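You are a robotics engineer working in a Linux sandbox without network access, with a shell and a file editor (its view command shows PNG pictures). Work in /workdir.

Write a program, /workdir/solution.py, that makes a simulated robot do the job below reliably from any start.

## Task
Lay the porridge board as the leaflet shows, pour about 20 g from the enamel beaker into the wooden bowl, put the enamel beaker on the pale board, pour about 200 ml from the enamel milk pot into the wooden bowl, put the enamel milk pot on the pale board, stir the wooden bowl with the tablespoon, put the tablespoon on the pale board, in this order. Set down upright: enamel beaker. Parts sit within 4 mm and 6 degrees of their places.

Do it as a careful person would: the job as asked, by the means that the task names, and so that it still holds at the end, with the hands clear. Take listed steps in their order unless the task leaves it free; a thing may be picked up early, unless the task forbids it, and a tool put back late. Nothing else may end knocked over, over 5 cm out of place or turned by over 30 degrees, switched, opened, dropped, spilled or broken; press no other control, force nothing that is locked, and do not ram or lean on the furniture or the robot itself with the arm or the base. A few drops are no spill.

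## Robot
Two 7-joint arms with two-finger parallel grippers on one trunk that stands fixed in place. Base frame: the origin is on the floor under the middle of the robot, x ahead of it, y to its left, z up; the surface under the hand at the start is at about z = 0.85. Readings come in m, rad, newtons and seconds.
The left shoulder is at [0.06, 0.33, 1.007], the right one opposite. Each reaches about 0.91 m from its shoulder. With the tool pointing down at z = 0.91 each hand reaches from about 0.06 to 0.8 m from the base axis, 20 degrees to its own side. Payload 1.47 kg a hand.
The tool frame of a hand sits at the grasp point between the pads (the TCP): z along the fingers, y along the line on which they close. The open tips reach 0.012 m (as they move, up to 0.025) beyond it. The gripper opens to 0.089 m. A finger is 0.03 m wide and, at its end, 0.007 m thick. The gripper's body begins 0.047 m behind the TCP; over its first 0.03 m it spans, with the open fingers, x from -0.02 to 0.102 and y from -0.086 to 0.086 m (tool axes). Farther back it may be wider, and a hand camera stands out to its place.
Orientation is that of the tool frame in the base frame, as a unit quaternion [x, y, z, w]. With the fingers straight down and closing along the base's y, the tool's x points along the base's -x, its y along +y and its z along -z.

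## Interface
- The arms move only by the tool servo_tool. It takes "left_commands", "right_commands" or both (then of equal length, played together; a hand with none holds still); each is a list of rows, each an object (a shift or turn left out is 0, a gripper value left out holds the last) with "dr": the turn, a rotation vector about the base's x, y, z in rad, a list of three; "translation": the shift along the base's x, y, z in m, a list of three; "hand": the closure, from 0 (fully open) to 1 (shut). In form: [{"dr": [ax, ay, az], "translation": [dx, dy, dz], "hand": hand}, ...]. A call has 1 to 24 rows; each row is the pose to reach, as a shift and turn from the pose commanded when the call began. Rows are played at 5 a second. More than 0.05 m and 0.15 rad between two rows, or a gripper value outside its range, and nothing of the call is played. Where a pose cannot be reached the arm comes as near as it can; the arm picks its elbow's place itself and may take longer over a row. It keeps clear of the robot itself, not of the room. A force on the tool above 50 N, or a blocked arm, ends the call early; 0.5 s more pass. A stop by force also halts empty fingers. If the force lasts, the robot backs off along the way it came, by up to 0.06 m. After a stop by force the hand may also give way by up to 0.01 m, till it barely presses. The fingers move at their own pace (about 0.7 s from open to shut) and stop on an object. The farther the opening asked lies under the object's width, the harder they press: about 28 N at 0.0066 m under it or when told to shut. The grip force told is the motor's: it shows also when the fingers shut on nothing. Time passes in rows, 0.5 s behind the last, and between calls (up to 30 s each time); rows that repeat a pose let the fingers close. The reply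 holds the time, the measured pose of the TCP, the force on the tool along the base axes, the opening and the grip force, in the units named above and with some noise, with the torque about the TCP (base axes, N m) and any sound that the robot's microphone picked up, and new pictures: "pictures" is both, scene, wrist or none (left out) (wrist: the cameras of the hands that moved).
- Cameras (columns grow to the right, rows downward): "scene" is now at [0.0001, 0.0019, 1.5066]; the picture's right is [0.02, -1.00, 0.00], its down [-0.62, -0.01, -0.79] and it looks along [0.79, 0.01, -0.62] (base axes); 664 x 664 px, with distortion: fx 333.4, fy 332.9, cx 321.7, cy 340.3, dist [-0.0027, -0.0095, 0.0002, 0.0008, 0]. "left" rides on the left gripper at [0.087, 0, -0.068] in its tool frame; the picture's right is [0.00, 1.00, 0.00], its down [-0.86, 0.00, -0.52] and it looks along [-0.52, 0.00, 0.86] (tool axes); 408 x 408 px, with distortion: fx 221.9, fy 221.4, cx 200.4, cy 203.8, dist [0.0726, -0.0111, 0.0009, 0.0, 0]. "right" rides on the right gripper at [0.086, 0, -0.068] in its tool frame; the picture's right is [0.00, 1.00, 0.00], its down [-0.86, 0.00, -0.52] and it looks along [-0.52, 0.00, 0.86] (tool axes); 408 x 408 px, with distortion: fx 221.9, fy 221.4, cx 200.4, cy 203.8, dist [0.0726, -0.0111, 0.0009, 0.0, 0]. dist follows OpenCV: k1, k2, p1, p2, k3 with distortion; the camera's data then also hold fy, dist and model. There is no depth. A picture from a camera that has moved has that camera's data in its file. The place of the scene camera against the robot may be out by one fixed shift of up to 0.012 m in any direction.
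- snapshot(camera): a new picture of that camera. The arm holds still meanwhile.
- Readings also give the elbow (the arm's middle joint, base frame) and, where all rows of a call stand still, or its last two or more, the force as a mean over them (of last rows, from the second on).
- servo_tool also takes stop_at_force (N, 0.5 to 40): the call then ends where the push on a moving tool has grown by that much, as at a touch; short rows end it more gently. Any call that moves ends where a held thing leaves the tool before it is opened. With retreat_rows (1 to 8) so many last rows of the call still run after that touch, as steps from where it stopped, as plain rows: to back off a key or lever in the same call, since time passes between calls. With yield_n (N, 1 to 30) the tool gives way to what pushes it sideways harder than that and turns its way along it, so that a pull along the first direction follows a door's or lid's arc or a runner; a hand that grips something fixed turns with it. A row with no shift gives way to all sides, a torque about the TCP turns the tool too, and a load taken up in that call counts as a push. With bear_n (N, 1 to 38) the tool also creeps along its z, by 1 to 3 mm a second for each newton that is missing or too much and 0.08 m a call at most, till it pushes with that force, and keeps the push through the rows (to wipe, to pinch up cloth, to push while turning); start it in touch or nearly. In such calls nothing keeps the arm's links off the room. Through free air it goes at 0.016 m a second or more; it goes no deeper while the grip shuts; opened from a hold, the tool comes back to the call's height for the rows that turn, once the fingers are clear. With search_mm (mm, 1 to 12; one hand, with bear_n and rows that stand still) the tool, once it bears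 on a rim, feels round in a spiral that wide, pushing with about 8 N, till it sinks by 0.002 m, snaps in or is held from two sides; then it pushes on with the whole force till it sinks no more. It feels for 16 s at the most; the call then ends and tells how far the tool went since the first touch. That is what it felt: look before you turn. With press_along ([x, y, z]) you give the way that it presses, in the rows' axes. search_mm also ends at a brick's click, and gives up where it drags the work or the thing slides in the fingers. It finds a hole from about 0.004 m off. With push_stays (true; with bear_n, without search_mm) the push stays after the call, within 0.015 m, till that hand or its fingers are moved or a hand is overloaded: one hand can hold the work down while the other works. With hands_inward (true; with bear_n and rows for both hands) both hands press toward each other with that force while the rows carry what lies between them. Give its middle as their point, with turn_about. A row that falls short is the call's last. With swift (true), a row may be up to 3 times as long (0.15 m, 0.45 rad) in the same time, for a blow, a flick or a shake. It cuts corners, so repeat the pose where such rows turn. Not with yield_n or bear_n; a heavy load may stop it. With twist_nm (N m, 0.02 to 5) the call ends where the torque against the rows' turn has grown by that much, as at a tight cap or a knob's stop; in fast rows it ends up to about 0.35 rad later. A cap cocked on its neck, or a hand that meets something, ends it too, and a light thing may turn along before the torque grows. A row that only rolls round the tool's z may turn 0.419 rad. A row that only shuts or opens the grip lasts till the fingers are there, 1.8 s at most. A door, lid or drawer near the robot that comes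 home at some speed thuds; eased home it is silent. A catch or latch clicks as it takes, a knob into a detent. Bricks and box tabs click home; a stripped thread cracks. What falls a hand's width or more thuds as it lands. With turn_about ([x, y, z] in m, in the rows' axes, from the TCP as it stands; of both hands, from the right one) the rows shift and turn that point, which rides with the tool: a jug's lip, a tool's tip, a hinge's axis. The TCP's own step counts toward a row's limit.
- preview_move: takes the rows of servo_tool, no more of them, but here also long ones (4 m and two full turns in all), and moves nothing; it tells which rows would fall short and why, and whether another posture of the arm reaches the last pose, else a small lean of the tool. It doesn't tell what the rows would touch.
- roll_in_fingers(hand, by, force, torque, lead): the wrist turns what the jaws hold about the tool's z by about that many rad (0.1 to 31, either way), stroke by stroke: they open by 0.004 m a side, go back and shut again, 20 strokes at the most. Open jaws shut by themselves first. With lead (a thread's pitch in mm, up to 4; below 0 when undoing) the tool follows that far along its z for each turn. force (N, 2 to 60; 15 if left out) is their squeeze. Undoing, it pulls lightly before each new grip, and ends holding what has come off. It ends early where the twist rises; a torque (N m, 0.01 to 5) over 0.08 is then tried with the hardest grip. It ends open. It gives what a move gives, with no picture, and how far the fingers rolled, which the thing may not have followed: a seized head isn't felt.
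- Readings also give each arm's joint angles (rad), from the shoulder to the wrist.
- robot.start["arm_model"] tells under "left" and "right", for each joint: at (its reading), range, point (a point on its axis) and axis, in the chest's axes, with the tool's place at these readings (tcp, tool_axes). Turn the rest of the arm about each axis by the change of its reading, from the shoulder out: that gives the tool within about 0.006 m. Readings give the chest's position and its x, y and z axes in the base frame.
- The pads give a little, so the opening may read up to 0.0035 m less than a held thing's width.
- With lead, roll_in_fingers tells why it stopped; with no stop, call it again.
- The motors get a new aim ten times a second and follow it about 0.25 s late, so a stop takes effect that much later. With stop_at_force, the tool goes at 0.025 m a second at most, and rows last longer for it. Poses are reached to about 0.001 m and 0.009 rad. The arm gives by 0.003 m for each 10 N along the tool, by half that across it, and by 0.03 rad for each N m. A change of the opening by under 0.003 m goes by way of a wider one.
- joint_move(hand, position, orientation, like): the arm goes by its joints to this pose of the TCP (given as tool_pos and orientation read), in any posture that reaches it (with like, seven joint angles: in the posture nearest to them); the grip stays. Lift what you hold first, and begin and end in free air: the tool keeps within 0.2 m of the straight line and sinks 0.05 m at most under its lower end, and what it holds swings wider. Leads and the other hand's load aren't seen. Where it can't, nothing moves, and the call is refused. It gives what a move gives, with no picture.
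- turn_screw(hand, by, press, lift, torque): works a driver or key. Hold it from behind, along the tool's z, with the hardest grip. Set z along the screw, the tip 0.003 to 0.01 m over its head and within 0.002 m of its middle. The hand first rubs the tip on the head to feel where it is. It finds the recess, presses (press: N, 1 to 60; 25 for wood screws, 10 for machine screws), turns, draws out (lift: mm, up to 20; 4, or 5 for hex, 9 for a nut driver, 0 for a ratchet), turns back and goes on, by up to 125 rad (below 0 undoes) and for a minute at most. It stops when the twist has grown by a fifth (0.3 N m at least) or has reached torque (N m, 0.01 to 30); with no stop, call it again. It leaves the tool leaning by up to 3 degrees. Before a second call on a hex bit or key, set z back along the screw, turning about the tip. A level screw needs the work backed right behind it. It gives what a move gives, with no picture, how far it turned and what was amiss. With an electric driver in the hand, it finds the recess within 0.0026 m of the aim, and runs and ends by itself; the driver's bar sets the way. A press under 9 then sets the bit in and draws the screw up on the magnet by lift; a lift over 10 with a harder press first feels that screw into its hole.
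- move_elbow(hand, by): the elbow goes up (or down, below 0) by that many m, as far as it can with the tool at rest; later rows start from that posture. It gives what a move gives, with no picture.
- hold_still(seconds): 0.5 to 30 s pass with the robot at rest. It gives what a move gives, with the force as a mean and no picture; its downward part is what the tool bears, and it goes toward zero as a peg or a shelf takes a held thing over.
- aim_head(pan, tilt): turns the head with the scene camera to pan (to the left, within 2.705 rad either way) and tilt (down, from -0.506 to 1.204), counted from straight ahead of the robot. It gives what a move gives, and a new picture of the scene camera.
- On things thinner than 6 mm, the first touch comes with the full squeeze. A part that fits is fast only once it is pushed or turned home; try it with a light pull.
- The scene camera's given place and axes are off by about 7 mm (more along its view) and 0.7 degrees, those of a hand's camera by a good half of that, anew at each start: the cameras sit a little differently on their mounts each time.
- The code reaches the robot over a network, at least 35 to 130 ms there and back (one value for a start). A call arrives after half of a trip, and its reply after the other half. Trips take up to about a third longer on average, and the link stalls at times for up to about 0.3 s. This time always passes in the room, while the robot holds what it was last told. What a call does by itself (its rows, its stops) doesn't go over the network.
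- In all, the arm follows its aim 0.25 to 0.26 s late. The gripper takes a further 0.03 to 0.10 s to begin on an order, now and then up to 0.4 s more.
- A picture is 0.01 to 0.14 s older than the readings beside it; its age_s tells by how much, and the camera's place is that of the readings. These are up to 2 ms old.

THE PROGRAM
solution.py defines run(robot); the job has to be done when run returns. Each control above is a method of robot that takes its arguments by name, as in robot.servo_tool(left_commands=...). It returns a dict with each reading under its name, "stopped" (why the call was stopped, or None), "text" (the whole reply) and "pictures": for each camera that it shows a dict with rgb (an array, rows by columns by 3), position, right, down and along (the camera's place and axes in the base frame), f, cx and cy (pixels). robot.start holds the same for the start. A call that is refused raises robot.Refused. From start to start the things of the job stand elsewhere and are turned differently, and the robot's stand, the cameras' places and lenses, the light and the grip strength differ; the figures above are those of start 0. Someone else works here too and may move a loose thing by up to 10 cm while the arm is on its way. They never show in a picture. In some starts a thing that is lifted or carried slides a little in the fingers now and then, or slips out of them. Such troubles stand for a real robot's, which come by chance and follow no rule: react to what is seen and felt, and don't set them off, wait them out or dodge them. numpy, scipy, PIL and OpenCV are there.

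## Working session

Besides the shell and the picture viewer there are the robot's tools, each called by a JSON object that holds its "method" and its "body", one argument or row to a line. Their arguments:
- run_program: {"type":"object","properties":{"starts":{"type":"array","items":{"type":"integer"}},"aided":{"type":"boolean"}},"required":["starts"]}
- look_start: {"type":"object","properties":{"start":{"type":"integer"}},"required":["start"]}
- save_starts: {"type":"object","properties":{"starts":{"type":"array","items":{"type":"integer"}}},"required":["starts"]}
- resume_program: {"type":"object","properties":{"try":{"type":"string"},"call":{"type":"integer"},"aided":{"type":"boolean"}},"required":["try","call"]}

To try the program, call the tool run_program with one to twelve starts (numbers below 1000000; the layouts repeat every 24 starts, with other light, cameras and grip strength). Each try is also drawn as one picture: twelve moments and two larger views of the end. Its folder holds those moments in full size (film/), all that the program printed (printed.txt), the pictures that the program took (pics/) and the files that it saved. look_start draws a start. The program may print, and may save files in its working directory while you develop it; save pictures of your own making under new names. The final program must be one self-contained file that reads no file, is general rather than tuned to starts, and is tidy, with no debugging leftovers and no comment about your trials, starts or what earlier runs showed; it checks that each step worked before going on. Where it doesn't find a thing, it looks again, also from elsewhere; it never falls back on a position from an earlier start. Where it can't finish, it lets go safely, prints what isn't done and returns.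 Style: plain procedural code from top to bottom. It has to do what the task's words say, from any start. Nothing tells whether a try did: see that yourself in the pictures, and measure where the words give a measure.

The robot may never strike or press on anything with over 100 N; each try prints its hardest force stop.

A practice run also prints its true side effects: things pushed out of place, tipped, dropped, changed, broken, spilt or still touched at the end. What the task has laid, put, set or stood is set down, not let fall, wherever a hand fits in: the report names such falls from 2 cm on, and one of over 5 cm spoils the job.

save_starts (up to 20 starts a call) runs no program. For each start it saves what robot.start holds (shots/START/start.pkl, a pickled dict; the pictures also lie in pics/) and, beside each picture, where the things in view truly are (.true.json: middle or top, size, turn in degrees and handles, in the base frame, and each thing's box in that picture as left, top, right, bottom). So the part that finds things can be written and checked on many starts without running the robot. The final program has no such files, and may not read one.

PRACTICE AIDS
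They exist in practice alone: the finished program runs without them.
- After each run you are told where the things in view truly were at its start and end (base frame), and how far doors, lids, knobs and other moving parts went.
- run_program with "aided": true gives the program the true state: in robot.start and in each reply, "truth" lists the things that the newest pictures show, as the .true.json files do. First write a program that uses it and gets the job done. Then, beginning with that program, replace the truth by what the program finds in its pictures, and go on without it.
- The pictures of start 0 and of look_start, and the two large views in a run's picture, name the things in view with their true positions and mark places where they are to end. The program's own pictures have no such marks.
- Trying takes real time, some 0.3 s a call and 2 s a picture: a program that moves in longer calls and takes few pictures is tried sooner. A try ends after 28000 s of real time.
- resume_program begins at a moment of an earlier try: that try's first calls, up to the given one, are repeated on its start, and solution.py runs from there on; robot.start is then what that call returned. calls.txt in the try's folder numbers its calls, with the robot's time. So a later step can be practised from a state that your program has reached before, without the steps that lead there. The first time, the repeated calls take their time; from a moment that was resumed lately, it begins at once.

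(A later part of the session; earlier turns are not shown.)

{"method": "run_program", "body": {
  "starts": [40,41,46,34,44,25,29,50,51,55,57,63],
  "aided": true
}}

```text
start 40: the program ran to its end; ended at 2629 s after 641 calls; force stops 0; side effects: none; picture: runs/019_start40/film.png
truly, at the start (base frame, m): porridge board middle [0.507, 0.154, 0.858], turned -90.0 degrees; wooden bowl middle [0.5, 0.407, 0.882], turned -75.0 degrees; raspberry jar middle [0.771, 0.225, 0.887], turned -1.0 degrees; hazelnut jar middle [0.678, 0.337, 0.887], turned 133.0 degrees; enamel beaker middle [0.69, 0.092, 0.893], turned -171.0 degrees; enamel milk pot middle [0.526, -0.127, 0.9], turned -121.0 degrees; tablespoon middle [0.689, -0.21, 0.859], turned 81.0 degrees; trivet middle [0.605, -0.425, 0.859], turned -86.0 degrees; kitchen scale tare button middle [0.501, -0.7, 0.869], slid to -0.0 (shut 0.0, open 0.002); kitchen scale middle [0.59, -0.65, 0.859], turned -93.0 degrees
truly, at the end (base frame, m): porridge board middle [0.507, 0.154, 0.858], turned -90.0 degrees; wooden bowl middle [0.507, 0.194, 0.889], turned -72.0 degrees; raspberry jar middle [0.55, 0.063, 0.883], turned -32.0 degrees; hazelnut jar middle [0.467, 0.061, 0.883], turned 134.0 degrees; enamel beaker middle [0.755, 0.334, 0.904], turned 161.0 degrees; pale board top [0.72, 0.335, 0.861], turned -90.0 degrees; enamel milk pot middle [0.725, 0.216, 0.911], turned -90.0 degrees; tablespoon middle [0.676, 0.397, 0.87], turned 75.0 degrees; trivet middle [0.605, -0.425, 0.859], turned -86.0 degrees
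truly, parts that move: kitchen scale tare button slides from 0 (shut) to 2 (open) mm: -0 at the start, -0 to -0 on the way, -0 at the end; left hot plate heat dial turns from 210 (shut) to 0 (open) degrees: 210 at the start, 210 to 210 on the way, 210 at the end; right hot plate heat dial turns from 210 (shut) to 0 (open) degrees: 210 at the start, 210 to 210 on the way, 210 at the end
595|6118] chose left tablespoon cost 4.92 room 0.006 arm 0.123 margin 0.91 jerk 0.15 reach 0.628 own 0.47 of 2
[511 2604|6130]    picture 171 left 511 check_hold
[511 2604|6131] hold tablespoon best -4.5 0.0013 0.46 still 0.43
[511 2604|6131]    width 0.0167 | err mm [ 0.3 -1.  -2.4] yaw 75/75 tilt 0.3/3
[512 2604|6134]    picture 172 scene 512 keep_track
[512 2604|6134]    there? pale board scene 0.72 0.57
[512 2604|6134]    there? enamel milk pot scene 0.70 0.77
[515 2610|6143]    stopped: servo_tool stopped in row 7 (left hand): the force on the tool changed by as much as was asked; the commanded pose now lies on the row's line, as far along as the tool got
[515 2610|6143] move ended left stopped in row 7 (left hand): the force on the tool changed by as much as was asked; the commanded pose now lies on the row's line, as far along as the tool got 0.023715395843207056 [-0.496  0.583  0.689  1.62  -0.677  1.11  -1.405] 
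[515 2610|6143] lowered tablespoon 0.0007 [0.0002 0.0001] True
[517 2613|6148] chose left None cost 0.20 room 0.040 arm 0.226 margin 0.92 jerk 0.10 reach 0.395 own 0.32 of 36
[519 2617|6153]    picture 173 left 519 look
[519 2617|6154]    rated tablespoon 0.82 [0.6754 0.3917 0.869 ] 75 0
[519 2617|6154] in place? tablespoon True [0.0563 0.0453 0.011 ] | err mm [-0.6 -5.3  0.5] yaw 75/75 tilt 0.0/0 | err mm [ 0.3  0.5 -0. ] yaw -89/-90 tilt 0.0/0
[519 2617|6155] chose left None cost 0.10 room 0.083 arm 0.226 margin 0.53 jerk 0.12 reach 0.283 own 0.22 of 40
[521 2619|6158]    picture 174 left 521 look
[521 2619|6159]    rated wooden bowl 0.97 [0.5077 0.1952 0.8885] 0 0
[521 2619|6160] chose left None cost 0.14 room 0.083 arm 0.272 margin 0.47 jerk 0.11 reach 0.281 own 0.22 of 35
[523 2622|6163]    picture 175 left 523 look
[523 2622|6164] chose left None cost 1.11 room 0.077 arm 0.252 margin 0.37 jerk 0.17 reach 0.303 own 0.13 of 33
[525 2625|6169]    picture 176 left 525 look
[525 2625|6169]    rated wooden bowl 0.95 [0.5073 0.1947 0.8885] 0 0
[525 2625|6169] located wooden bowl | err mm [ 0.3  0.7 -0.5] yaw 0/-72 tilt 0.0/0
[525 2625|6169] in place? wooden bowl True [-0.0413 -0.0006  0.007 ] | err mm [ 0.3  0.7 -0.5] yaw 0/-72 tilt 0.0/0 | err mm [ 1.1 -0.6 -0. ] yaw -90/-90 tilt 0.0/0
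[525 2625|6170] chose left None cost 2.17 room 0.115 arm 0.256 margin 0.66 jerk 0.05 reach 0.322 own 0.13 of 36
[528 2629|6177]    picture 177 scene 528 keep_track
[528 2629|6177]    there? pale board scene 0.70 0.53
wall 6177.452558994293 cpu 185.640020344

start 41: the program ran to its end; ended at 2221 s after 577 calls; force stops 0; side effects: none; picture: runs/019_start41/film.png
truly, at the start (base frame, m): porridge board middle [0.53, 0.05, 0.858], turned -90.0 degrees; wooden bowl middle [0.488, 0.321, 0.882], turned -89.0 degrees; raspberry jar middle [0.653, 0.302, 0.887], turned 162.0 degrees; hazelnut jar middle [0.732, 0.293, 0.887], turned 29.0 degrees; enamel beaker middle [0.657, -0.195, 0.893], turned 54.0 degrees; pale board top [0.72, 0.235, 0.861], turned -90.0 degrees; enamel milk pot middle [0.501, -0.248, 0.9], turned 175.0 degrees; tablespoon middle [0.568, -0.372, 0.859], turned 5.0 degrees
truly, at the end (base frame, m): porridge board middle [0.536, 0.049, 0.858], turned -93.0 degrees; wooden bowl middle [0.536, 0.086, 0.889], turned -89.0 degrees; raspberry jar middle [0.573, -0.046, 0.883], turned 130.0 degrees; hazelnut jar middle [0.49, -0.041, 0.883], turned 37.0 degrees; enamel beaker middle [0.753, 0.241, 0.904], turned 86.0 degrees; pale board top [0.72, 0.235, 0.861], turned -90.0 degrees; enamel milk pot middle [0.717, 0.121, 0.911], turned -118.0 degrees; tablespoon middle [0.686, 0.297, 0.87], turned -105.0 degrees; strawberry middle [0.613, 0.572, 0.889], turned -154.0 degrees
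truly, parts that move: left hot plate heat dial turns from 210 (shut) to 0 (open) degrees: 210 at the start, 210 to 210 on the way, 210 at the end; kitchen scale tare button slides from 0 (shut) to 2 (open) mm: -0 at the start, -0 to -0 on the way, -0 at the end
argin 0.73 jerk 0.25 reach 0.608 own 0.13 of 31
[447 2196|5194]    picture 153 left 447 check_hold
[447 2196|5194] hold tablespoon best -1.5 0.0050 0.50 still 0.45
[447 2196|5194]    width 0.0158 | err mm [0.2 0.  5.1] yaw -105/-105 tilt 0.5/4
[448 2196|5198]    picture 154 scene 448 keep_track
[448 2196|5199]    there? pale board scene 0.72 0.54
[448 2196|5199]    there? raspberry jar scene 0.70 0.77
[448 2196|5199]    there? enamel beaker scene 0.46 0.59
[451 2202|5206]    stopped: servo_tool stopped in row 8 (left hand): the force on the tool changed by as much as was asked; the commanded pose now lies on the row's line, as far along as the tool got
[451 2202|5206] move ended left stopped in row 8 (left hand): the force on the tool changed by as much as was asked; the commanded pose now lies on the row's line, as far along as the tool got 0.023317583599417373 [-0.572  0.827  0.862  1.335 -0.632  1.257 -1.518] 
[451 2202|5206] lowered tablespoon -0.0009 [0.0003 0.0003] True
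[453 2205|5210] chose left None cost 0.23 room 0.061 arm 0.212 margin 0.95 jerk 0.13 reach 0.401 own 0.30 of 39
[455 2209|5216]    picture 155 left 455 look
[455 2209|5216]    rated tablespoon 0.88 [0.6864 0.2974 0.869 ] -105 0
[455 2209|5216] in place? tablespoon True [0.0613 0.034  0.011 ] | err mm [0.4 0.4 0.5] yaw -105/-105 tilt 0.0/0 | err mm [ 0.3 -0.4  0. ] yaw -92/-93 tilt 0.0/0
[455 2209|5216] chose left None cost 0.09 room 0.083 arm 0.245 margin 0.73 jerk 0.13 reach 0.333 own 0.20 of 42
[457 2211|5221]    picture 156 left 457 look
[457 2211|5221]    rated wooden bowl 0.96 [0.5367 0.0878 0.8885] 0 0
[457 2211|5221] chose left None cost 0.14 room 0.082 arm 0.253 margin 0.67 jerk 0.12 reach 0.329 own 0.21 of 37
[459 2214|5225]    picture 157 left 459 look
[459 2214|5226] chose left None cost 0.86 room 0.076 arm 0.216 margin 0.44 jerk 0.15 reach 0.242 own 0.17 of 35
[461 2218|5230]    picture 158 left 461 look
[461 2218|5230]    rated wooden bowl 0.95 [0.5366 0.088  0.8885] 0 0
[461 2218|5230] located wooden bowl | err mm [ 0.6  2.  -0.5] yaw -0/-89 tilt 0.0/0
[461 2218|5230] in place? wooden bowl True [-0.0392 -0.0013  0.007 ] | err mm [ 0.6  2.  -0.5] yaw -0/-89 tilt 0.0/0 | err mm [ 0.3 -0.3  0. ] yaw -92/-93 tilt 0.0/0
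[461 2218|5231] chose left None cost 1.84 room 0.101 arm 0.237 margin 0.49 jerk 0.11 reach 0.298 own 0.16 of 36
[464 2221|5238]    picture 159 scene 464 keep_track
[464 2221|5238]    there? raspberry jar scene 0.72 0.79
wall 5238.089718818665 cpu 184.32998776

start 46: the program ran to its end; ended at 3307 s after 636 calls; force stops 0; side effects: none; picture: runs/019_start46/film.png
truly, at the start (base frame, m): porridge board middle [0.478, -0.024, 0.858], turned -174.0 degrees; wooden bowl middle [0.47, 0.243, 0.882], turned -89.0 degrees; raspberry jar middle [0.601, 0.229, 0.876], turned 157.0 degrees; hazelnut jar middle [0.801, 0.131, 0.887], turned -42.0 degrees; enamel beaker middle [0.637, -0.273, 0.893], turned 170.0 degrees; pale board top [0.74, 0.193, 0.861], turned -90.0 degrees; enamel milk pot middle [0.497, -0.254, 0.9], turned -19.0 degrees; tablespoon middle [0.554, -0.378, 0.859], turned -6.0 degrees
truly, at the end (base frame, m): porridge board middle [0.48, -0.024, 0.858], turned -176.0 degrees; wooden bowl middle [0.52, -0.021, 0.889], turned -86.0 degrees; raspberry jar middle [0.39, -0.074, 0.883], turned 148.0 degrees; hazelnut jar middle [0.386, 0.011, 0.883], turned -38.0 degrees; enamel beaker middle [0.777, 0.194, 0.904], turned -132.0 degrees; pale board top [0.74, 0.193, 0.861], turned -90.0 degrees; enamel milk pot middle [0.763, 0.105, 0.911], turned 28.0 degrees; tablespoon middle [0.697, 0.254, 0.87], turned 73.0 degrees; strawberry middle [0.613, 0.522, 0.889], turned -154.0 degrees; strawberry middle [0.632, 0.549, 0.909], turned -66.0 degrees
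truly, parts that move: left hot plate heat dial turns from 210 (shut) to 0 (open) degrees: 210 at the start, 210 to 210 on the way, 210 at the end
tablespoon best -6.0 0.0000 0.33 still 0.30
[520 3281|6514]    width 0.0161 | err mm [-1.5  1.5  2.6] yaw 75/73 tilt 0.2/3
[521 3281|6517]    picture 167 scene 521 keep_track
[521 3281|6517]    there? porridge board scene 0.68 0.53
[521 3281|6517]    there? pale board scene 0.74 0.58
[521 3281|6517]    there? enamel milk pot scene 0.73 1.00
[524 3287|6525]    stopped: servo_tool stopped in row 8 (left hand): the force on the tool changed by as much as was asked; the commanded pose now lies on the row's line, as far along as the tool got
[524 3287|6525] move ended left stopped in row 8 (left hand): the force on the tool changed by as much as was asked; the commanded pose now lies on the row's line, as far along as the tool got 0.023253540205486943 [ 0.143  0.646  0.194  1.377 -0.405  1.171  1.766] 
[524 3287|6525] lowered tablespoon -0.0000 [-0.0004  0.0006] True
[526 3291|6529] chose left None cost 0.24 room 0.033 arm 0.232 margin 0.99 jerk 0.18 reach 0.413 own 0.34 of 38
[528 3294|6534]    picture 168 left 528 look
[528 3294|6534]    rated tablespoon 0.83 [0.6961 0.2435 0.869 ] 72 0
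[528 3294|6534] in place? tablespoon True [0.0486 0.0451 0.011 ] | err mm [ -0.9 -10.5   0.5] yaw 72/73 tilt 0.0/0 | err mm [ 0.7  0.5 -0. ] yaw -176/-176 tilt 0.0/0
[528 3294|6535] chose left None cost 0.06 room 0.089 arm 0.238 margin 0.80 jerk 0.05 reach 0.365 own 0.29 of 42
[530 3297|6539]    picture 169 left 530 look
[530 3297|6539]    rated wooden bowl 0.98 [ 0.52   -0.0186  0.8885] 6 0
[530 3297|6540] chose left None cost 0.17 room 0.083 arm 0.256 margin 0.76 jerk 0.19 reach 0.362 own 0.29 of 34
[532 3300|6543]    picture 170 left 532 look
[532 3300|6544] chose left None cost 0.78 room 0.073 arm 0.210 margin 0.55 jerk 0.31 reach 0.338 own 0.12 of 28
[534 3303|6548]    picture 171 left 534 look
[534 3303|6549]    rated wooden bowl 0.97 [ 0.5199 -0.0187  0.8885] 6 0
[534 3303|6549] located wooden bowl | err mm [-0.1  2.3 -0.5] yaw 6/-86 tilt 0.0/0
[534 3303|6549] in place? wooden bowl True [-0.0396 -0.0022  0.007 ] | err mm [-0.1  2.3 -0.5] yaw 6/-86 tilt 0.0/0 | err mm [0.6 0.2 0. ] yaw -176/-176 tilt 0.0/0
[534 3303|6549] chose left None cost 2.23 room 0.101 arm 0.239 margin 0.76 jerk 0.08 reach 0.386 own 0.12 of 36
[537 3307|6556]    picture 172 scene 537 keep_track
[537 3307|6556]    there? porridge board scene 0.68 0.53
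[537 3307|6556]    there? pale board scene 0.73 0.60
[537 3307|6556]    there? enamel beaker scene 0.55 0.95
wall 6556.571508646011 cpu 175.944816448

start 34: the program ran to its end; ended at 3383 s after 657 calls; force stops 0; side effects: none; picture: runs/019_start34/film.png
truly, at the start (base frame, m): porridge board middle [0.53, 0.1, 0.858], turned -90.0 degrees; wooden bowl middle [0.46, 0.358, 0.882], turned -79.0 degrees; raspberry jar middle [0.736, 0.342, 0.887], turned -46.0 degrees; hazelnut jar middle [0.776, 0.224, 0.887], turned 32.0 degrees; enamel beaker middle [0.671, -0.111, 0.893], turned -56.0 degrees; pale board top [0.72, 0.285, 0.861], turned -90.0 degrees; enamel milk pot middle [0.533, -0.138, 0.9], turned 115.0 degrees; tablespoon middle [0.523, -0.285, 0.859], turned -173.0 degrees; trivet middle [0.605, -0.475, 0.859], turned -86.0 degrees; kitchen scale tare button middle [0.501, -0.75, 0.869], slid to -0.0 (shut 0.0, open 0.002); kitchen scale middle [0.59, -0.7, 0.859], turned -93.0 degrees
truly, at the end (base frame, m): porridge board middle [0.53, 0.1, 0.858], turned -90.0 degrees; wooden bowl middle [0.532, 0.14, 0.889], turned -80.0 degrees; raspberry jar middle [0.573, 0.007, 0.883], turned -77.0 degrees; hazelnut jar middle [0.489, 0.007, 0.883], turned 91.0 degrees; enamel beaker middle [0.756, 0.283, 0.904], turned -34.0 degrees; pale board top [0.72, 0.285, 0.861], turned -90.0 degrees; enamel milk pot middle [0.713, 0.199, 0.911], turned 120.0 degrees; tablespoon middle [0.674, 0.34, 0.87], turned 75.0 degrees; trivet middle [0.605, -0.475, 0.859], turned -86.0 degrees
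truly, parts that move: kitchen scale tare button slides from 0 (shut) to 2 (open) mm: -0 at the start, -0 to -0 on the way, -0 at the end; left hot plate heat dial turns from 210 (shut) to 0 (open) degrees: 210 at the start, 210 to 210 on the way, 210 at the end; right hot plate heat dial turns from 210 (shut) to 0 (open) degrees: 210 at the start, 210 to 210 on the way, 210 at the end
0 3352|6710] chose left tablespoon cost 4.02 room 0.003 arm 0.140 margin 1.23 jerk 0.10 reach 0.578 own 0.46 of 1
[532 3357|6714]    picture 172 left 532 check_hold
[532 3357|6715] hold tablespoon best 13.5 0.0125 0.41 still 0.36
[532 3357|6715]    width 0.0151 | err mm [1.2 4.8 1.7] yaw 75/75 tilt 0.3/1
[533 3357|6717]    picture 173 scene 533 keep_track
[533 3357|6718]    there? pale board scene 0.67 0.52
[533 3357|6718]    there? enamel beaker scene 0.42 0.70
[536 3363|6725]    stopped: servo_tool stopped in row 8 (left hand): the force on the tool changed by as much as was asked; the commanded pose now lies on the row's line, as far along as the tool got
[536 3363|6725] move ended left stopped in row 8 (left hand): the force on the tool changed by as much as was asked; the commanded pose now lies on the row's line, as far along as the tool got 0.022407682075695927 [-0.358  0.578  0.52   1.557 -0.316  1.086  1.548] 
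[536 3363|6725] lowered tablespoon 0.0006 [0.0006 0.0011] True
[538 3366|6729] chose left None cost 0.22 room 0.034 arm 0.238 margin 0.91 jerk 0.16 reach 0.392 own 0.31 of 40
[540 3370|6733]    picture 174 left 540 look
[540 3370|6733]    rated tablespoon 0.82 [0.6735 0.3376 0.869 ] 75 0
[540 3370|6733] in place? tablespoon True [0.0531 0.0463 0.011 ] | err mm [-0.5 -2.4  0.5] yaw 75/75 tilt 0.0/0 | err mm [-0.1 -1.1 -0. ] yaw -90/-90 tilt 0.0/0
[540 3370|6734] chose left None cost 0.07 room 0.083 arm 0.241 margin 0.63 jerk 0.09 reach 0.312 own 0.25 of 41
[542 3372|6737]    picture 175 left 542 look
[542 3372|6737]    rated wooden bowl 0.95 [0.5313 0.1405 0.8885] 0 0
[542 3372|6738] chose left None cost 0.15 room 0.083 arm 0.264 margin 0.57 jerk 0.13 reach 0.309 own 0.25 of 36
[544 3375|6741]    picture 176 left 544 look
[544 3375|6742] chose left None cost 0.77 room 0.078 arm 0.252 margin 0.47 jerk 0.19 reach 0.332 own 0.14 of 32
[546 3378|6746]    picture 177 left 546 look
[546 3378|6746]    rated wooden bowl 0.94 [0.5313 0.1406 0.8885] 0 0
[546 3378|6746] located wooden bowl | err mm [-0.7  0.6 -0.5] yaw 0/-80 tilt 0.0/0
[546 3378|6746] in place? wooden bowl True [-0.042   0.0012  0.007 ] | err mm [-0.7  0.6 -0.5] yaw 0/-80 tilt 0.0/0 | err mm [ 0.  -1.4 -0. ] yaw -90/-90 tilt 0.0/0
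[546 3378|6747] chose left None cost 1.82 room 0.115 arm 0.290 margin 0.77 jerk 0.03 reach 0.372 own 0.15 of 36
[549 3382|6753]    picture 178 scene 549 keep_track
[549 3382|6754]    there? enamel beaker scene 0.53 0.93
wall 6753.898704767227 cpu 193.04402528

start 44: the program ran to its end; ended at 2368 s after 605 calls; force stops 0; side effects: none; picture: runs/019_start44/film.png
truly, at the start (base frame, m): porridge board middle [0.514, 0.061, 0.858], turned -92.0 degrees; wooden bowl middle [0.505, 0.304, 0.882], turned -94.0 degrees; raspberry jar middle [0.651, 0.309, 0.887], turned -1.0 degrees; hazelnut jar middle [0.72, 0.323, 0.887], turned -106.0 degrees; enamel beaker middle [0.63, -0.205, 0.893], turned 45.0 degrees; pale board top [0.72, 0.235, 0.861], turned -90.0 degrees; enamel milk pot middle [0.498, -0.189, 0.9], turned 83.0 degrees; tablespoon middle [0.55, -0.325, 0.859], turned -9.0 degrees
truly, at the end (base frame, m): porridge board middle [0.516, 0.065, 0.858], turned -94.0 degrees; wooden bowl middle [0.517, 0.101, 0.889], turned -96.0 degrees; raspberry jar middle [0.551, -0.031, 0.883], turned -78.0 degrees; hazelnut jar middle [0.469, -0.023, 0.883], turned -94.0 degrees; enamel beaker middle [0.755, 0.237, 0.904], turned 86.0 degrees; pale board top [0.72, 0.235, 0.861], turned -90.0 degrees; enamel milk pot middle [0.718, 0.149, 0.911], turned 118.0 degrees; tablespoon middle [0.667, 0.289, 0.87], turned -96.0 degrees; strawberry middle [0.613, 0.572, 0.889], turned -154.0 degrees
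truly, parts that move: left hot plate heat dial turns from 210 (shut) to 0 (open) degrees: 210 at the start, 210 to 210 on the way, 210 at the end
2338|5754]    picture 161 scene 480 keep_track
[480 2338|5757] chose left tablespoon cost 3.09 room 0.011 arm 0.125 margin 1.00 jerk 0.21 reach 0.592 own 0.32 of 2
[482 2344|5764]    picture 162 left 482 check_hold
[482 2344|5764] hold tablespoon best -1.5 0.0000 0.36 still 0.36
[482 2344|5764]    width 0.0164 | err mm [0.2 0.1 1. ] yaw -90/-90 tilt 0.3/2
[483 2344|5768]    picture 163 scene 483 keep_track
[483 2344|5768]    there? pale board scene 0.72 0.54
[483 2344|5768]    there? enamel beaker scene 0.52 0.59
[486 2348|5775]    stopped: servo_tool stopped in row 3 (left hand): the force on the tool changed by as much as was asked; the commanded pose now lies on the row's line, as far along as the tool got
[486 2348|5775] move ended left stopped in row 3 (left hand): the force on the tool changed by as much as was asked; the commanded pose now lies on the row's line, as far along as the tool got 0.03429289855895568 [-0.045  0.637 -0.22   1.393  0.66   1.321 -2.033] 
[486 2348|5775] lowered tablespoon 0.0119 [ 0.0001 -0.0006] True
[488 2352|5780] chose left None cost 0.28 room 0.087 arm 0.233 margin 0.93 jerk 0.19 reach 0.398 own 0.34 of 39
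[490 2355|5785]    picture 164 left 490 look
[490 2355|5785]    rated tablespoon 0.85 [0.6678 0.2894 0.869 ] -97 0
[490 2355|5785] in place? tablespoon True [0.0531 0.0519 0.011 ] | err mm [0.8 0.4 0.5] yaw -97/-96 tilt 0.0/0 | err mm [0.2 0.3 0. ] yaw -94/-94 tilt 0.0/0
[490 2355|5786] chose left None cost 0.05 room 0.089 arm 0.253 margin 0.62 jerk 0.06 reach 0.314 own 0.32 of 41
[492 2358|5790]    picture 165 left 492 look
[492 2358|5790]    rated wooden bowl 0.97 [0.5164 0.103  0.8885] -2 0
[492 2358|5791] chose left None cost 0.16 room 0.083 arm 0.235 margin 0.54 jerk 0.14 reach 0.310 own 0.33 of 33
[494 2360|5795]    picture 166 left 494 look
[494 2360|5795] chose left None cost 0.56 room 0.073 arm 0.213 margin 0.32 jerk 0.24 reach 0.286 own 0.16 of 32
[496 2363|5801]    picture 167 left 496 look
[496 2363|5801]    rated wooden bowl 0.94 [0.5164 0.1031 0.8885] -2 0
[496 2363|5801] located wooden bowl | err mm [-0.6  2.1 -0.5] yaw -2/-96 tilt 0.0/0
[496 2363|5801] in place? wooden bowl True [-0.0376 -0.0019  0.007 ] | err mm [-0.6  2.1 -0.5] yaw -2/-96 tilt 0.0/0 | err mm [-0.2  0.4  0. ] yaw -94/-94 tilt 0.0/0
[496 2363|5802] chose left None cost 1.83 room 0.101 arm 0.246 margin 0.56 jerk 0.09 reach 0.341 own 0.16 of 36
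[499 2368|5811]    picture 168 scene 499 keep_track
wall 5811.2817170619965 cpu 168.462298311

start 25: the program ran to its end; ended at 2776 s after 662 calls; force stops 0; side effects: none; picture: runs/019_start25/film.png
truly, at the start (base frame, m): porridge board middle [0.503, 0.03, 0.858], turned -89.0 degrees; wooden bowl middle [0.536, 0.273, 0.882], turned -96.0 degrees; raspberry jar middle [0.726, 0.312, 0.887], turned -164.0 degrees; hazelnut jar middle [0.678, 0.051, 0.881], turned -172.0 degrees; enamel beaker middle [0.68, -0.033, 0.893], turned -67.0 degrees; pale board top [0.72, 0.235, 0.861], turned -90.0 degrees; enamel milk pot middle [0.54, -0.221, 0.9], turned 150.0 degrees; tablespoon middle [0.625, -0.368, 0.859], turned 2.0 degrees
truly, at the end (base frame, m): porridge board middle [0.506, 0.031, 0.858], turned -91.0 degrees; wooden bowl middle [0.507, 0.069, 0.889], turned -97.0 degrees; raspberry jar middle [0.547, -0.062, 0.883], turned -163.0 degrees; hazelnut jar middle [0.464, -0.061, 0.883], turned -72.0 degrees; enamel beaker middle [0.757, 0.236, 0.904], turned -70.0 degrees; pale board top [0.72, 0.235, 0.861], turned -90.0 degrees; enamel milk pot middle [0.707, 0.135, 0.911], turned 179.0 degrees; tablespoon middle [0.676, 0.294, 0.87], turned 75.0 degrees; strawberry middle [0.613, 0.572, 0.889], turned -154.0 degrees
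truly, parts that move: left hot plate heat dial turns from 210 (shut) to 0 (open) degrees: 210 at the start, 210 to 210 on the way, 210 at the end; right hot plate heat dial turns from 210 (shut) to 0 (open) degrees: 210 at the start, 210 to 210 on the way, 210 at the end

[520 2743|6045]    picture 176 scene 520 keep_track
[520 2743|6048] chose left tablespoon cost 3.44 room 0.006 arm 0.138 margin 1.14 jerk 0.11 reach 0.574 own 0.39 of 1
[522 2748|6056]    picture 177 left 522 check_hold
[522 2748|6056] hold tablespoon best -1.5 0.0000 0.50 still 0.50
[522 2748|6056]    width 0.0162 | err mm [0.2 0.6 1.5] yaw 75/75 tilt 0.3/1
[523 2748|6060]    picture 178 scene 523 keep_track
[523 2748|6061]    there? pale board scene 0.75 0.60
[526 2756|6071]    stopped: servo_tool stopped in row 8 (left hand): the force on the tool changed by as much as was asked; the commanded pose now lies on the row's line, as far along as the tool got
[526 2756|6071] move ended left stopped in row 8 (left hand): the force on the tool changed by as much as was asked; the commanded pose now lies on the row's line, as far along as the tool got 0.023453595127994088 [-0.283  0.644  0.688  1.518 -0.71   1.216  1.906] 
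[526 2756|6071] lowered tablespoon 0.0004 [ 0.0011 -0.0005] True
[528 2759|6076] chose left None cost 0.27 room 0.035 arm 0.231 margin 0.91 jerk 0.20 reach 0.393 own 0.31 of 39
[530 2762|6081]    picture 179 left 530 look
[530 2762|6081]    rated tablespoon 0.79 [0.6782 0.2892 0.869 ] 76 0
[530 2762|6081] in place? tablespoon True [0.0534 0.0419 0.011 ] | err mm [ 2.2 -4.8  0.5] yaw 76/75 tilt 0.0/0 | err mm [ 0.6 -0.8  0. ] yaw -91/-91 tilt 0.0/0
[530 2762|6082] chose left None cost 0.08 room 0.086 arm 0.251 margin 0.66 jerk 0.10 reach 0.316 own 0.23 of 41
[532 2765|6086]    picture 180 left 532 look
[532 2765|6086]    rated wooden bowl 0.97 [0.5069 0.069  0.8885] 1 0
[532 2765|6086] chose left None cost 0.14 room 0.083 arm 0.261 margin 0.61 jerk 0.13 reach 0.316 own 0.24 of 37
[534 2768|6091]    picture 181 left 534 look
[534 2768|6092] chose left None cost 0.91 room 0.077 arm 0.253 margin 0.51 jerk 0.19 reach 0.339 own 0.13 of 35
[536 2772|6097]    picture 182 left 536 look
[536 2772|6097]    rated wooden bowl 0.95 [0.5071 0.0691 0.8885] 1 0
[536 2772|6097] located wooden bowl | err mm [ 0.1  0.1 -0.5] yaw 1/-97 tilt 0.0/0
[536 2772|6097] in place? wooden bowl True [-0.0384 -0.0001  0.007 ] | err mm [ 0.1  0.1 -0.5] yaw 1/-97 tilt 0.0/0 | err mm [ 0.6 -0.3  0. ] yaw -91/-91 tilt 0.0/0
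[536 2772|6098] chose left None cost 1.92 room 0.115 arm 0.283 margin 0.79 jerk 0.02 reach 0.384 own 0.14 of 36
[539 2776|6104]    picture 183 scene 539 keep_track
[539 2776|6105]    there? pale board scene 0.70 0.53
wall 6105.666086673737 cpu 194.706513446

start 29: the program ran to its end; ended at 3461 s after 835 calls; force stops 0; side effects: none; picture: runs/019_start29/film.png
truly, at the start (base frame, m): porridge board middle [0.499, 0.011, 0.858], turned -87.0 degrees; wooden bowl middle [0.514, 0.251, 0.882], turned -91.0 degrees; raspberry jar middle [0.691, -0.02, 0.874], turned 4.0 degrees; hazelnut jar middle [0.725, 0.112, 0.887], turned 149.0 degrees; enamel beaker middle [0.69, -0.203, 0.893], turned -11.0 degrees; pale board top [0.724, 0.187, 0.861], turned -91.0 degrees; enamel milk pot middle [0.508, -0.223, 0.9], turned 83.0 degrees; tablespoon middle [0.593, -0.365, 0.859], turned 168.0 degrees
truly, at the end (base frame, m): porridge board middle [0.502, 0.01, 0.858], turned -89.0 degrees; wooden bowl middle [0.501, 0.05, 0.889], turned -87.0 degrees; raspberry jar middle [0.545, -0.081, 0.883], turned 30.0 degrees; hazelnut jar middle [0.462, -0.082, 0.883], turned 150.0 degrees; enamel beaker middle [0.757, 0.192, 0.904], turned -4.0 degrees; pale board top [0.725, 0.187, 0.861], turned -91.0 degrees; enamel milk pot middle [0.718, 0.103, 0.911], turned 125.0 degrees; tablespoon middle [0.674, 0.262, 0.87], turned -96.0 degrees; strawberry middle [0.613, 0.522, 0.889], turned -154.0 degrees; strawberry middle [0.632, 0.549, 0.909], turned -66.0 degrees
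truly, parts that move: left hot plate heat dial turns from 210 (shut) to 0 (open) degrees: 210 at the start, 210 to 210 on the way, 210 at the end; right hot plate heat dial turns from 210 (shut) to 0 (open) degrees: 210 at the start, 210 to 210 on the way, 210 at the end
| err mm [-0.6  0.7 -0.5] yaw -28/-28 tilt 0.2/0
[658 3432|6829]    picture 214 scene 658 keep_track
[658 3432|6831] chose left tablespoon cost 3.78 room 0.012 arm 0.154 margin 0.18 jerk 0.25 reach 0.591 own 0.24 of 12
[660 3437|6836]    picture 215 left 660 check_hold
[660 3437|6836] hold tablespoon best -1.5 0.0013 0.51 still 0.51
[660 3437|6836]    width 0.0165 | err mm [-0.2 -0.4  6. ] yaw -90/-90 tilt 0.3/6
[661 3437|6839]    picture 216 scene 661 keep_track
[664 3442|6847]    stopped: servo_tool stopped in row 3 (left hand): the force on the tool changed by as much as was asked; the commanded pose now lies on the row's line, as far along as the tool got
[664 3442|6847] move ended left stopped in row 3 (left hand): the force on the tool changed by as much as was asked; the commanded pose now lies on the row's line, as far along as the tool got 0.03556578039311187 [-0.07   0.569  0.058  1.456  0.258  1.127 -1.716] 
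[664 3442|6847] lowered tablespoon 0.0143 [ 0.0015 -0.0001] True
[666 3445|6850] chose left None cost 0.22 room 0.090 arm 0.236 margin 0.97 jerk 0.16 reach 0.408 own 0.33 of 42
[668 3449|6854]    picture 217 left 668 look
[668 3449|6854]    rated tablespoon 0.82 [0.6749 0.2633 0.869 ] -97 0
[668 3449|6854] in place? tablespoon True [0.0732 0.0495 0.011 ] | err mm [0.9 1.3 0.5] yaw -97/-96 tilt 0.0/0 | err mm [-0.2  1.6  0. ] yaw -89/-89 tilt 0.0/0
[668 3449|6855] chose left None cost 0.06 room 0.091 arm 0.252 margin 0.65 jerk 0.06 reach 0.322 own 0.30 of 41
[670 3451|6858]    picture 218 left 670 look
[670 3451|6858]    rated wooden bowl 0.96 [0.5005 0.0526 0.8885] 2 0
[670 3451|6859] chose left None cost 0.17 room 0.082 arm 0.242 margin 0.58 jerk 0.15 reach 0.318 own 0.31 of 35
[672 3453|6862]    picture 219 left 672 look
[672 3453|6862] chose left None cost 0.41 room 0.073 arm 0.213 margin 0.37 jerk 0.25 reach 0.294 own 0.15 of 34
[674 3457|6866]    picture 220 left 674 look
[674 3457|6866]    rated wooden bowl 0.93 [0.5004 0.0523 0.8885] 2 0
[674 3457|6866] located wooden bowl | err mm [-0.6  2.3 -0.5] yaw 2/-87 tilt 0.0/0
[674 3457|6866] in place? wooden bowl True [-0.0409 -0.0004  0.007 ] | err mm [-0.6  2.3 -0.5] yaw 2/-87 tilt 0.0/0 | err mm [-0.4  1.4  0. ] yaw -89/-89 tilt 0.0/0
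[674 3457|6867] chose left None cost 1.83 room 0.102 arm 0.242 margin 0.60 jerk 0.09 reach 0.347 own 0.15 of 36
[677 3460|6872]    picture 221 scene 677 keep_track
[677 3460|6873]    there? pale board scene 0.69 0.53
wall 6873.326452493668 cpu 254.601842772

start 50: the program ran to its end; ended at 2605 s after 641 calls; force stops 0; side effects: none; picture: runs/019_start50/film.png
truly, at the start (base frame, m): porridge board middle [0.528, 0.002, 0.858], turned -92.0 degrees; wooden bowl middle [0.546, 0.244, 0.882], turned -91.0 degrees; raspberry jar middle [0.692, -0.014, 0.876], turned 137.0 degrees; hazelnut jar middle [0.781, 0.179, 0.887], turned 27.0 degrees; enamel beaker middle [0.654, -0.303, 0.893], turned 95.0 degrees; pale board top [0.72, 0.185, 0.861], turned -90.0 degrees; enamel milk pot middle [0.451, -0.251, 0.9], turned -153.0 degrees; tablespoon middle [0.507, -0.414, 0.859], turned 17.0 degrees
truly, at the end (base frame, m): porridge board middle [0.528, 0.002, 0.858], turned -92.0 degrees; wooden bowl middle [0.53, 0.039, 0.889], turned -92.0 degrees; raspberry jar middle [0.568, -0.092, 0.883], turned 120.0 degrees; hazelnut jar middle [0.482, -0.089, 0.883], turned 85.0 degrees; enamel beaker middle [0.753, 0.189, 0.904], turned 124.0 degrees; pale board top [0.72, 0.185, 0.861], turned -90.0 degrees; enamel milk pot middle [0.714, 0.068, 0.911], turned -119.0 degrees; tablespoon middle [0.691, 0.243, 0.87], turned 84.0 degrees; strawberry middle [0.613, 0.522, 0.889], turned -154.0 degrees; strawberry middle [0.632, 0.549, 0.909], turned -66.0 degrees
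truly, parts that move: left hot plate heat dial turns from 210 (shut) to 0 (open) degrees: 210 at the start, 210 to 210 on the way, 210 at the end; kitchen scale tare button slides from 0 (shut) to 2 (open) mm: -0 at the start, -0 to -0 on the way, -0 at the end
  there? pale board scene 0.71 0.52
[494 2575|5724] chose left tablespoon cost 3.66 room 0.004 arm 0.113 margin 1.31 jerk 0.10 reach 0.588 own 0.39 of 1
[496 2580|5733]    picture 166 left 496 check_hold
[496 2580|5733] hold tablespoon best -3.0 0.0025 0.46 still 0.43
[496 2580|5733]    width 0.0167 | err mm [-1.2 -0.4  3.2] yaw 75/75 tilt 0.2/4
[497 2580|5738]    picture 167 scene 497 keep_track
[500 2586|5748]    stopped: servo_tool stopped in row 7 (left hand): the force on the tool changed by as much as was asked; the commanded pose now lies on the row's line, as far along as the tool got
[500 2586|5748] move ended left stopped in row 7 (left hand): the force on the tool changed by as much as was asked; the commanded pose now lies on the row's line, as far along as the tool got 0.02548143077653756 [ 0.365  0.574 -0.079  1.48  -0.239  1.114  1.723] 
[500 2586|5748] lowered tablespoon 0.0018 [-0.0001  0.0001] True
[502 2589|5755] chose left None cost 0.22 room 0.036 arm 0.231 margin 0.92 jerk 0.16 reach 0.397 own 0.34 of 39
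[504 2592|5763]    picture 168 left 504 look
[504 2592|5763]    rated tablespoon 0.84 [0.6904 0.2306 0.869 ] 82 0
[504 2592|5763] in place? tablespoon True [0.0453 0.0295 0.011 ] | err mm [ -0.6 -12.4   0.5] yaw 82/84 tilt 0.0/0 | err mm [ 0.3 -0.6  0. ] yaw -92/-92 tilt 0.0/0
[504 2592|5764] chose left None cost 0.04 room 0.086 arm 0.236 margin 0.74 jerk 0.05 reach 0.347 own 0.32 of 42
[506 2595|5771]    picture 169 left 506 look
[506 2595|5771]    rated wooden bowl 0.96 [0.5292 0.0403 0.8885] -2 0
[506 2595|5772] chose left None cost 0.18 room 0.082 arm 0.231 margin 0.67 jerk 0.16 reach 0.342 own 0.32 of 35
[508 2597|5777]    picture 170 left 508 look
[508 2597|5779] chose left None cost 0.34 room 0.072 arm 0.212 margin 0.45 jerk 0.30 reach 0.318 own 0.15 of 34
[510 2600|5786]    picture 171 left 510 look
[510 2600|5786]    rated wooden bowl 0.94 [0.5291 0.0403 0.8885] -2 0
[510 2600|5786] located wooden bowl | err mm [-0.9  1.3 -0.5] yaw -2/-92 tilt 0.0/0
[510 2600|5786] in place? wooden bowl True [-0.0391 -0.0007  0.007 ] | err mm [-0.9  1.3 -0.5] yaw -2/-92 tilt 0.0/0 | err mm [ 0.3 -0.8  0. ] yaw -92/-92 tilt 0.0/0
[510 2600|5787] chose left None cost 1.83 room 0.101 arm 0.245 margin 0.67 jerk 0.09 reach 0.368 own 0.15 of 36
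[513 2605|5797]    picture 172 scene 513 keep_track
[513 2605|5798]    there? enamel milk pot scene 0.75 0.95
[513 2605|5798]    there? enamel beaker scene 0.55 0.99
wall 5797.939273357391 cpu 189.378652932

start 51: the program ran to its end; ended at 2758 s after 626 calls; force stops 0; side effects: none; picture: runs/019_start51/film.png
truly, at the start (base frame, m): porridge board middle [0.466, -0.017, 0.858], turned 85.0 degrees; wooden bowl middle [0.498, 0.254, 0.882], turned -90.0 degrees; raspberry jar middle [0.646, 0.149, 0.887], turned 119.0 degrees; hazelnut jar middle [0.682, -0.009, 0.876], turned -94.0 degrees; enamel beaker middle [0.677, -0.18, 0.893], turned -58.0 degrees; pale board top [0.715, 0.236, 0.861], turned -90.0 degrees; enamel milk pot middle [0.517, -0.245, 0.9], turned 1.0 degrees; tablespoon middle [0.564, -0.376, 0.859], turned 4.0 degrees
truly, at the end (base frame, m): porridge board middle [0.466, -0.017, 0.858], turned 85.0 degrees; wooden bowl middle [0.462, -0.057, 0.889], turned -92.0 degrees; raspberry jar middle [0.433, 0.079, 0.883], turned 114.0 degrees; hazelnut jar middle [0.516, 0.072, 0.883], turned -113.0 degrees; enamel beaker middle [0.753, 0.236, 0.904], turned -19.0 degrees; pale board top [0.715, 0.236, 0.861], turned -90.0 degrees; enamel milk pot middle [0.7, 0.159, 0.911], turned 99.0 degrees; tablespoon middle [0.68, 0.299, 0.87], turned -105.0 degrees; strawberry middle [0.613, 0.572, 0.889], turned -154.0 degrees
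truly, parts that move: left hot plate heat dial turns from 210 (shut) to 0 (open) degrees: 210 at the start, 210 to 210 on the way, 210 at the end; kitchen scale tare button slides from 0 (shut) to 2 (open) mm: -0 at the start, -0 to -0 on the way, -0 at the end
 165 left 505 check_hold
[505 2726|6201] hold tablespoon best -13.5 0.0075 0.42 still 0.40
[505 2726|6201]    width 0.0158 | err mm [-1.  -4.2  1.4] yaw -104/-104 tilt 0.2/2
[506 2726|6205]    picture 166 scene 506 keep_track
[506 2726|6206]    there? enamel beaker scene 0.40 0.58
[509 2732|6215]    stopped: servo_tool stopped in row 9 (left hand): the force on the tool changed by as much as was asked; the commanded pose now lies on the row's line, as far along as the tool got
[509 2732|6215] move ended left stopped in row 9 (left hand): the force on the tool changed by as much as was asked; the commanded pose now lies on the row's line, as far along as the tool got 0.021322992285324405 [-0.595  0.859  0.792  1.244 -0.328  1.3   -1.717] 
[509 2732|6215] lowered tablespoon -0.0010 [-0.0016 -0.0013] True
[511 2736|6220] chose left None cost 0.25 room 0.078 arm 0.197 margin 0.93 jerk 0.18 reach 0.395 own 0.30 of 39
[513 2740|6226]    picture 167 left 513 look
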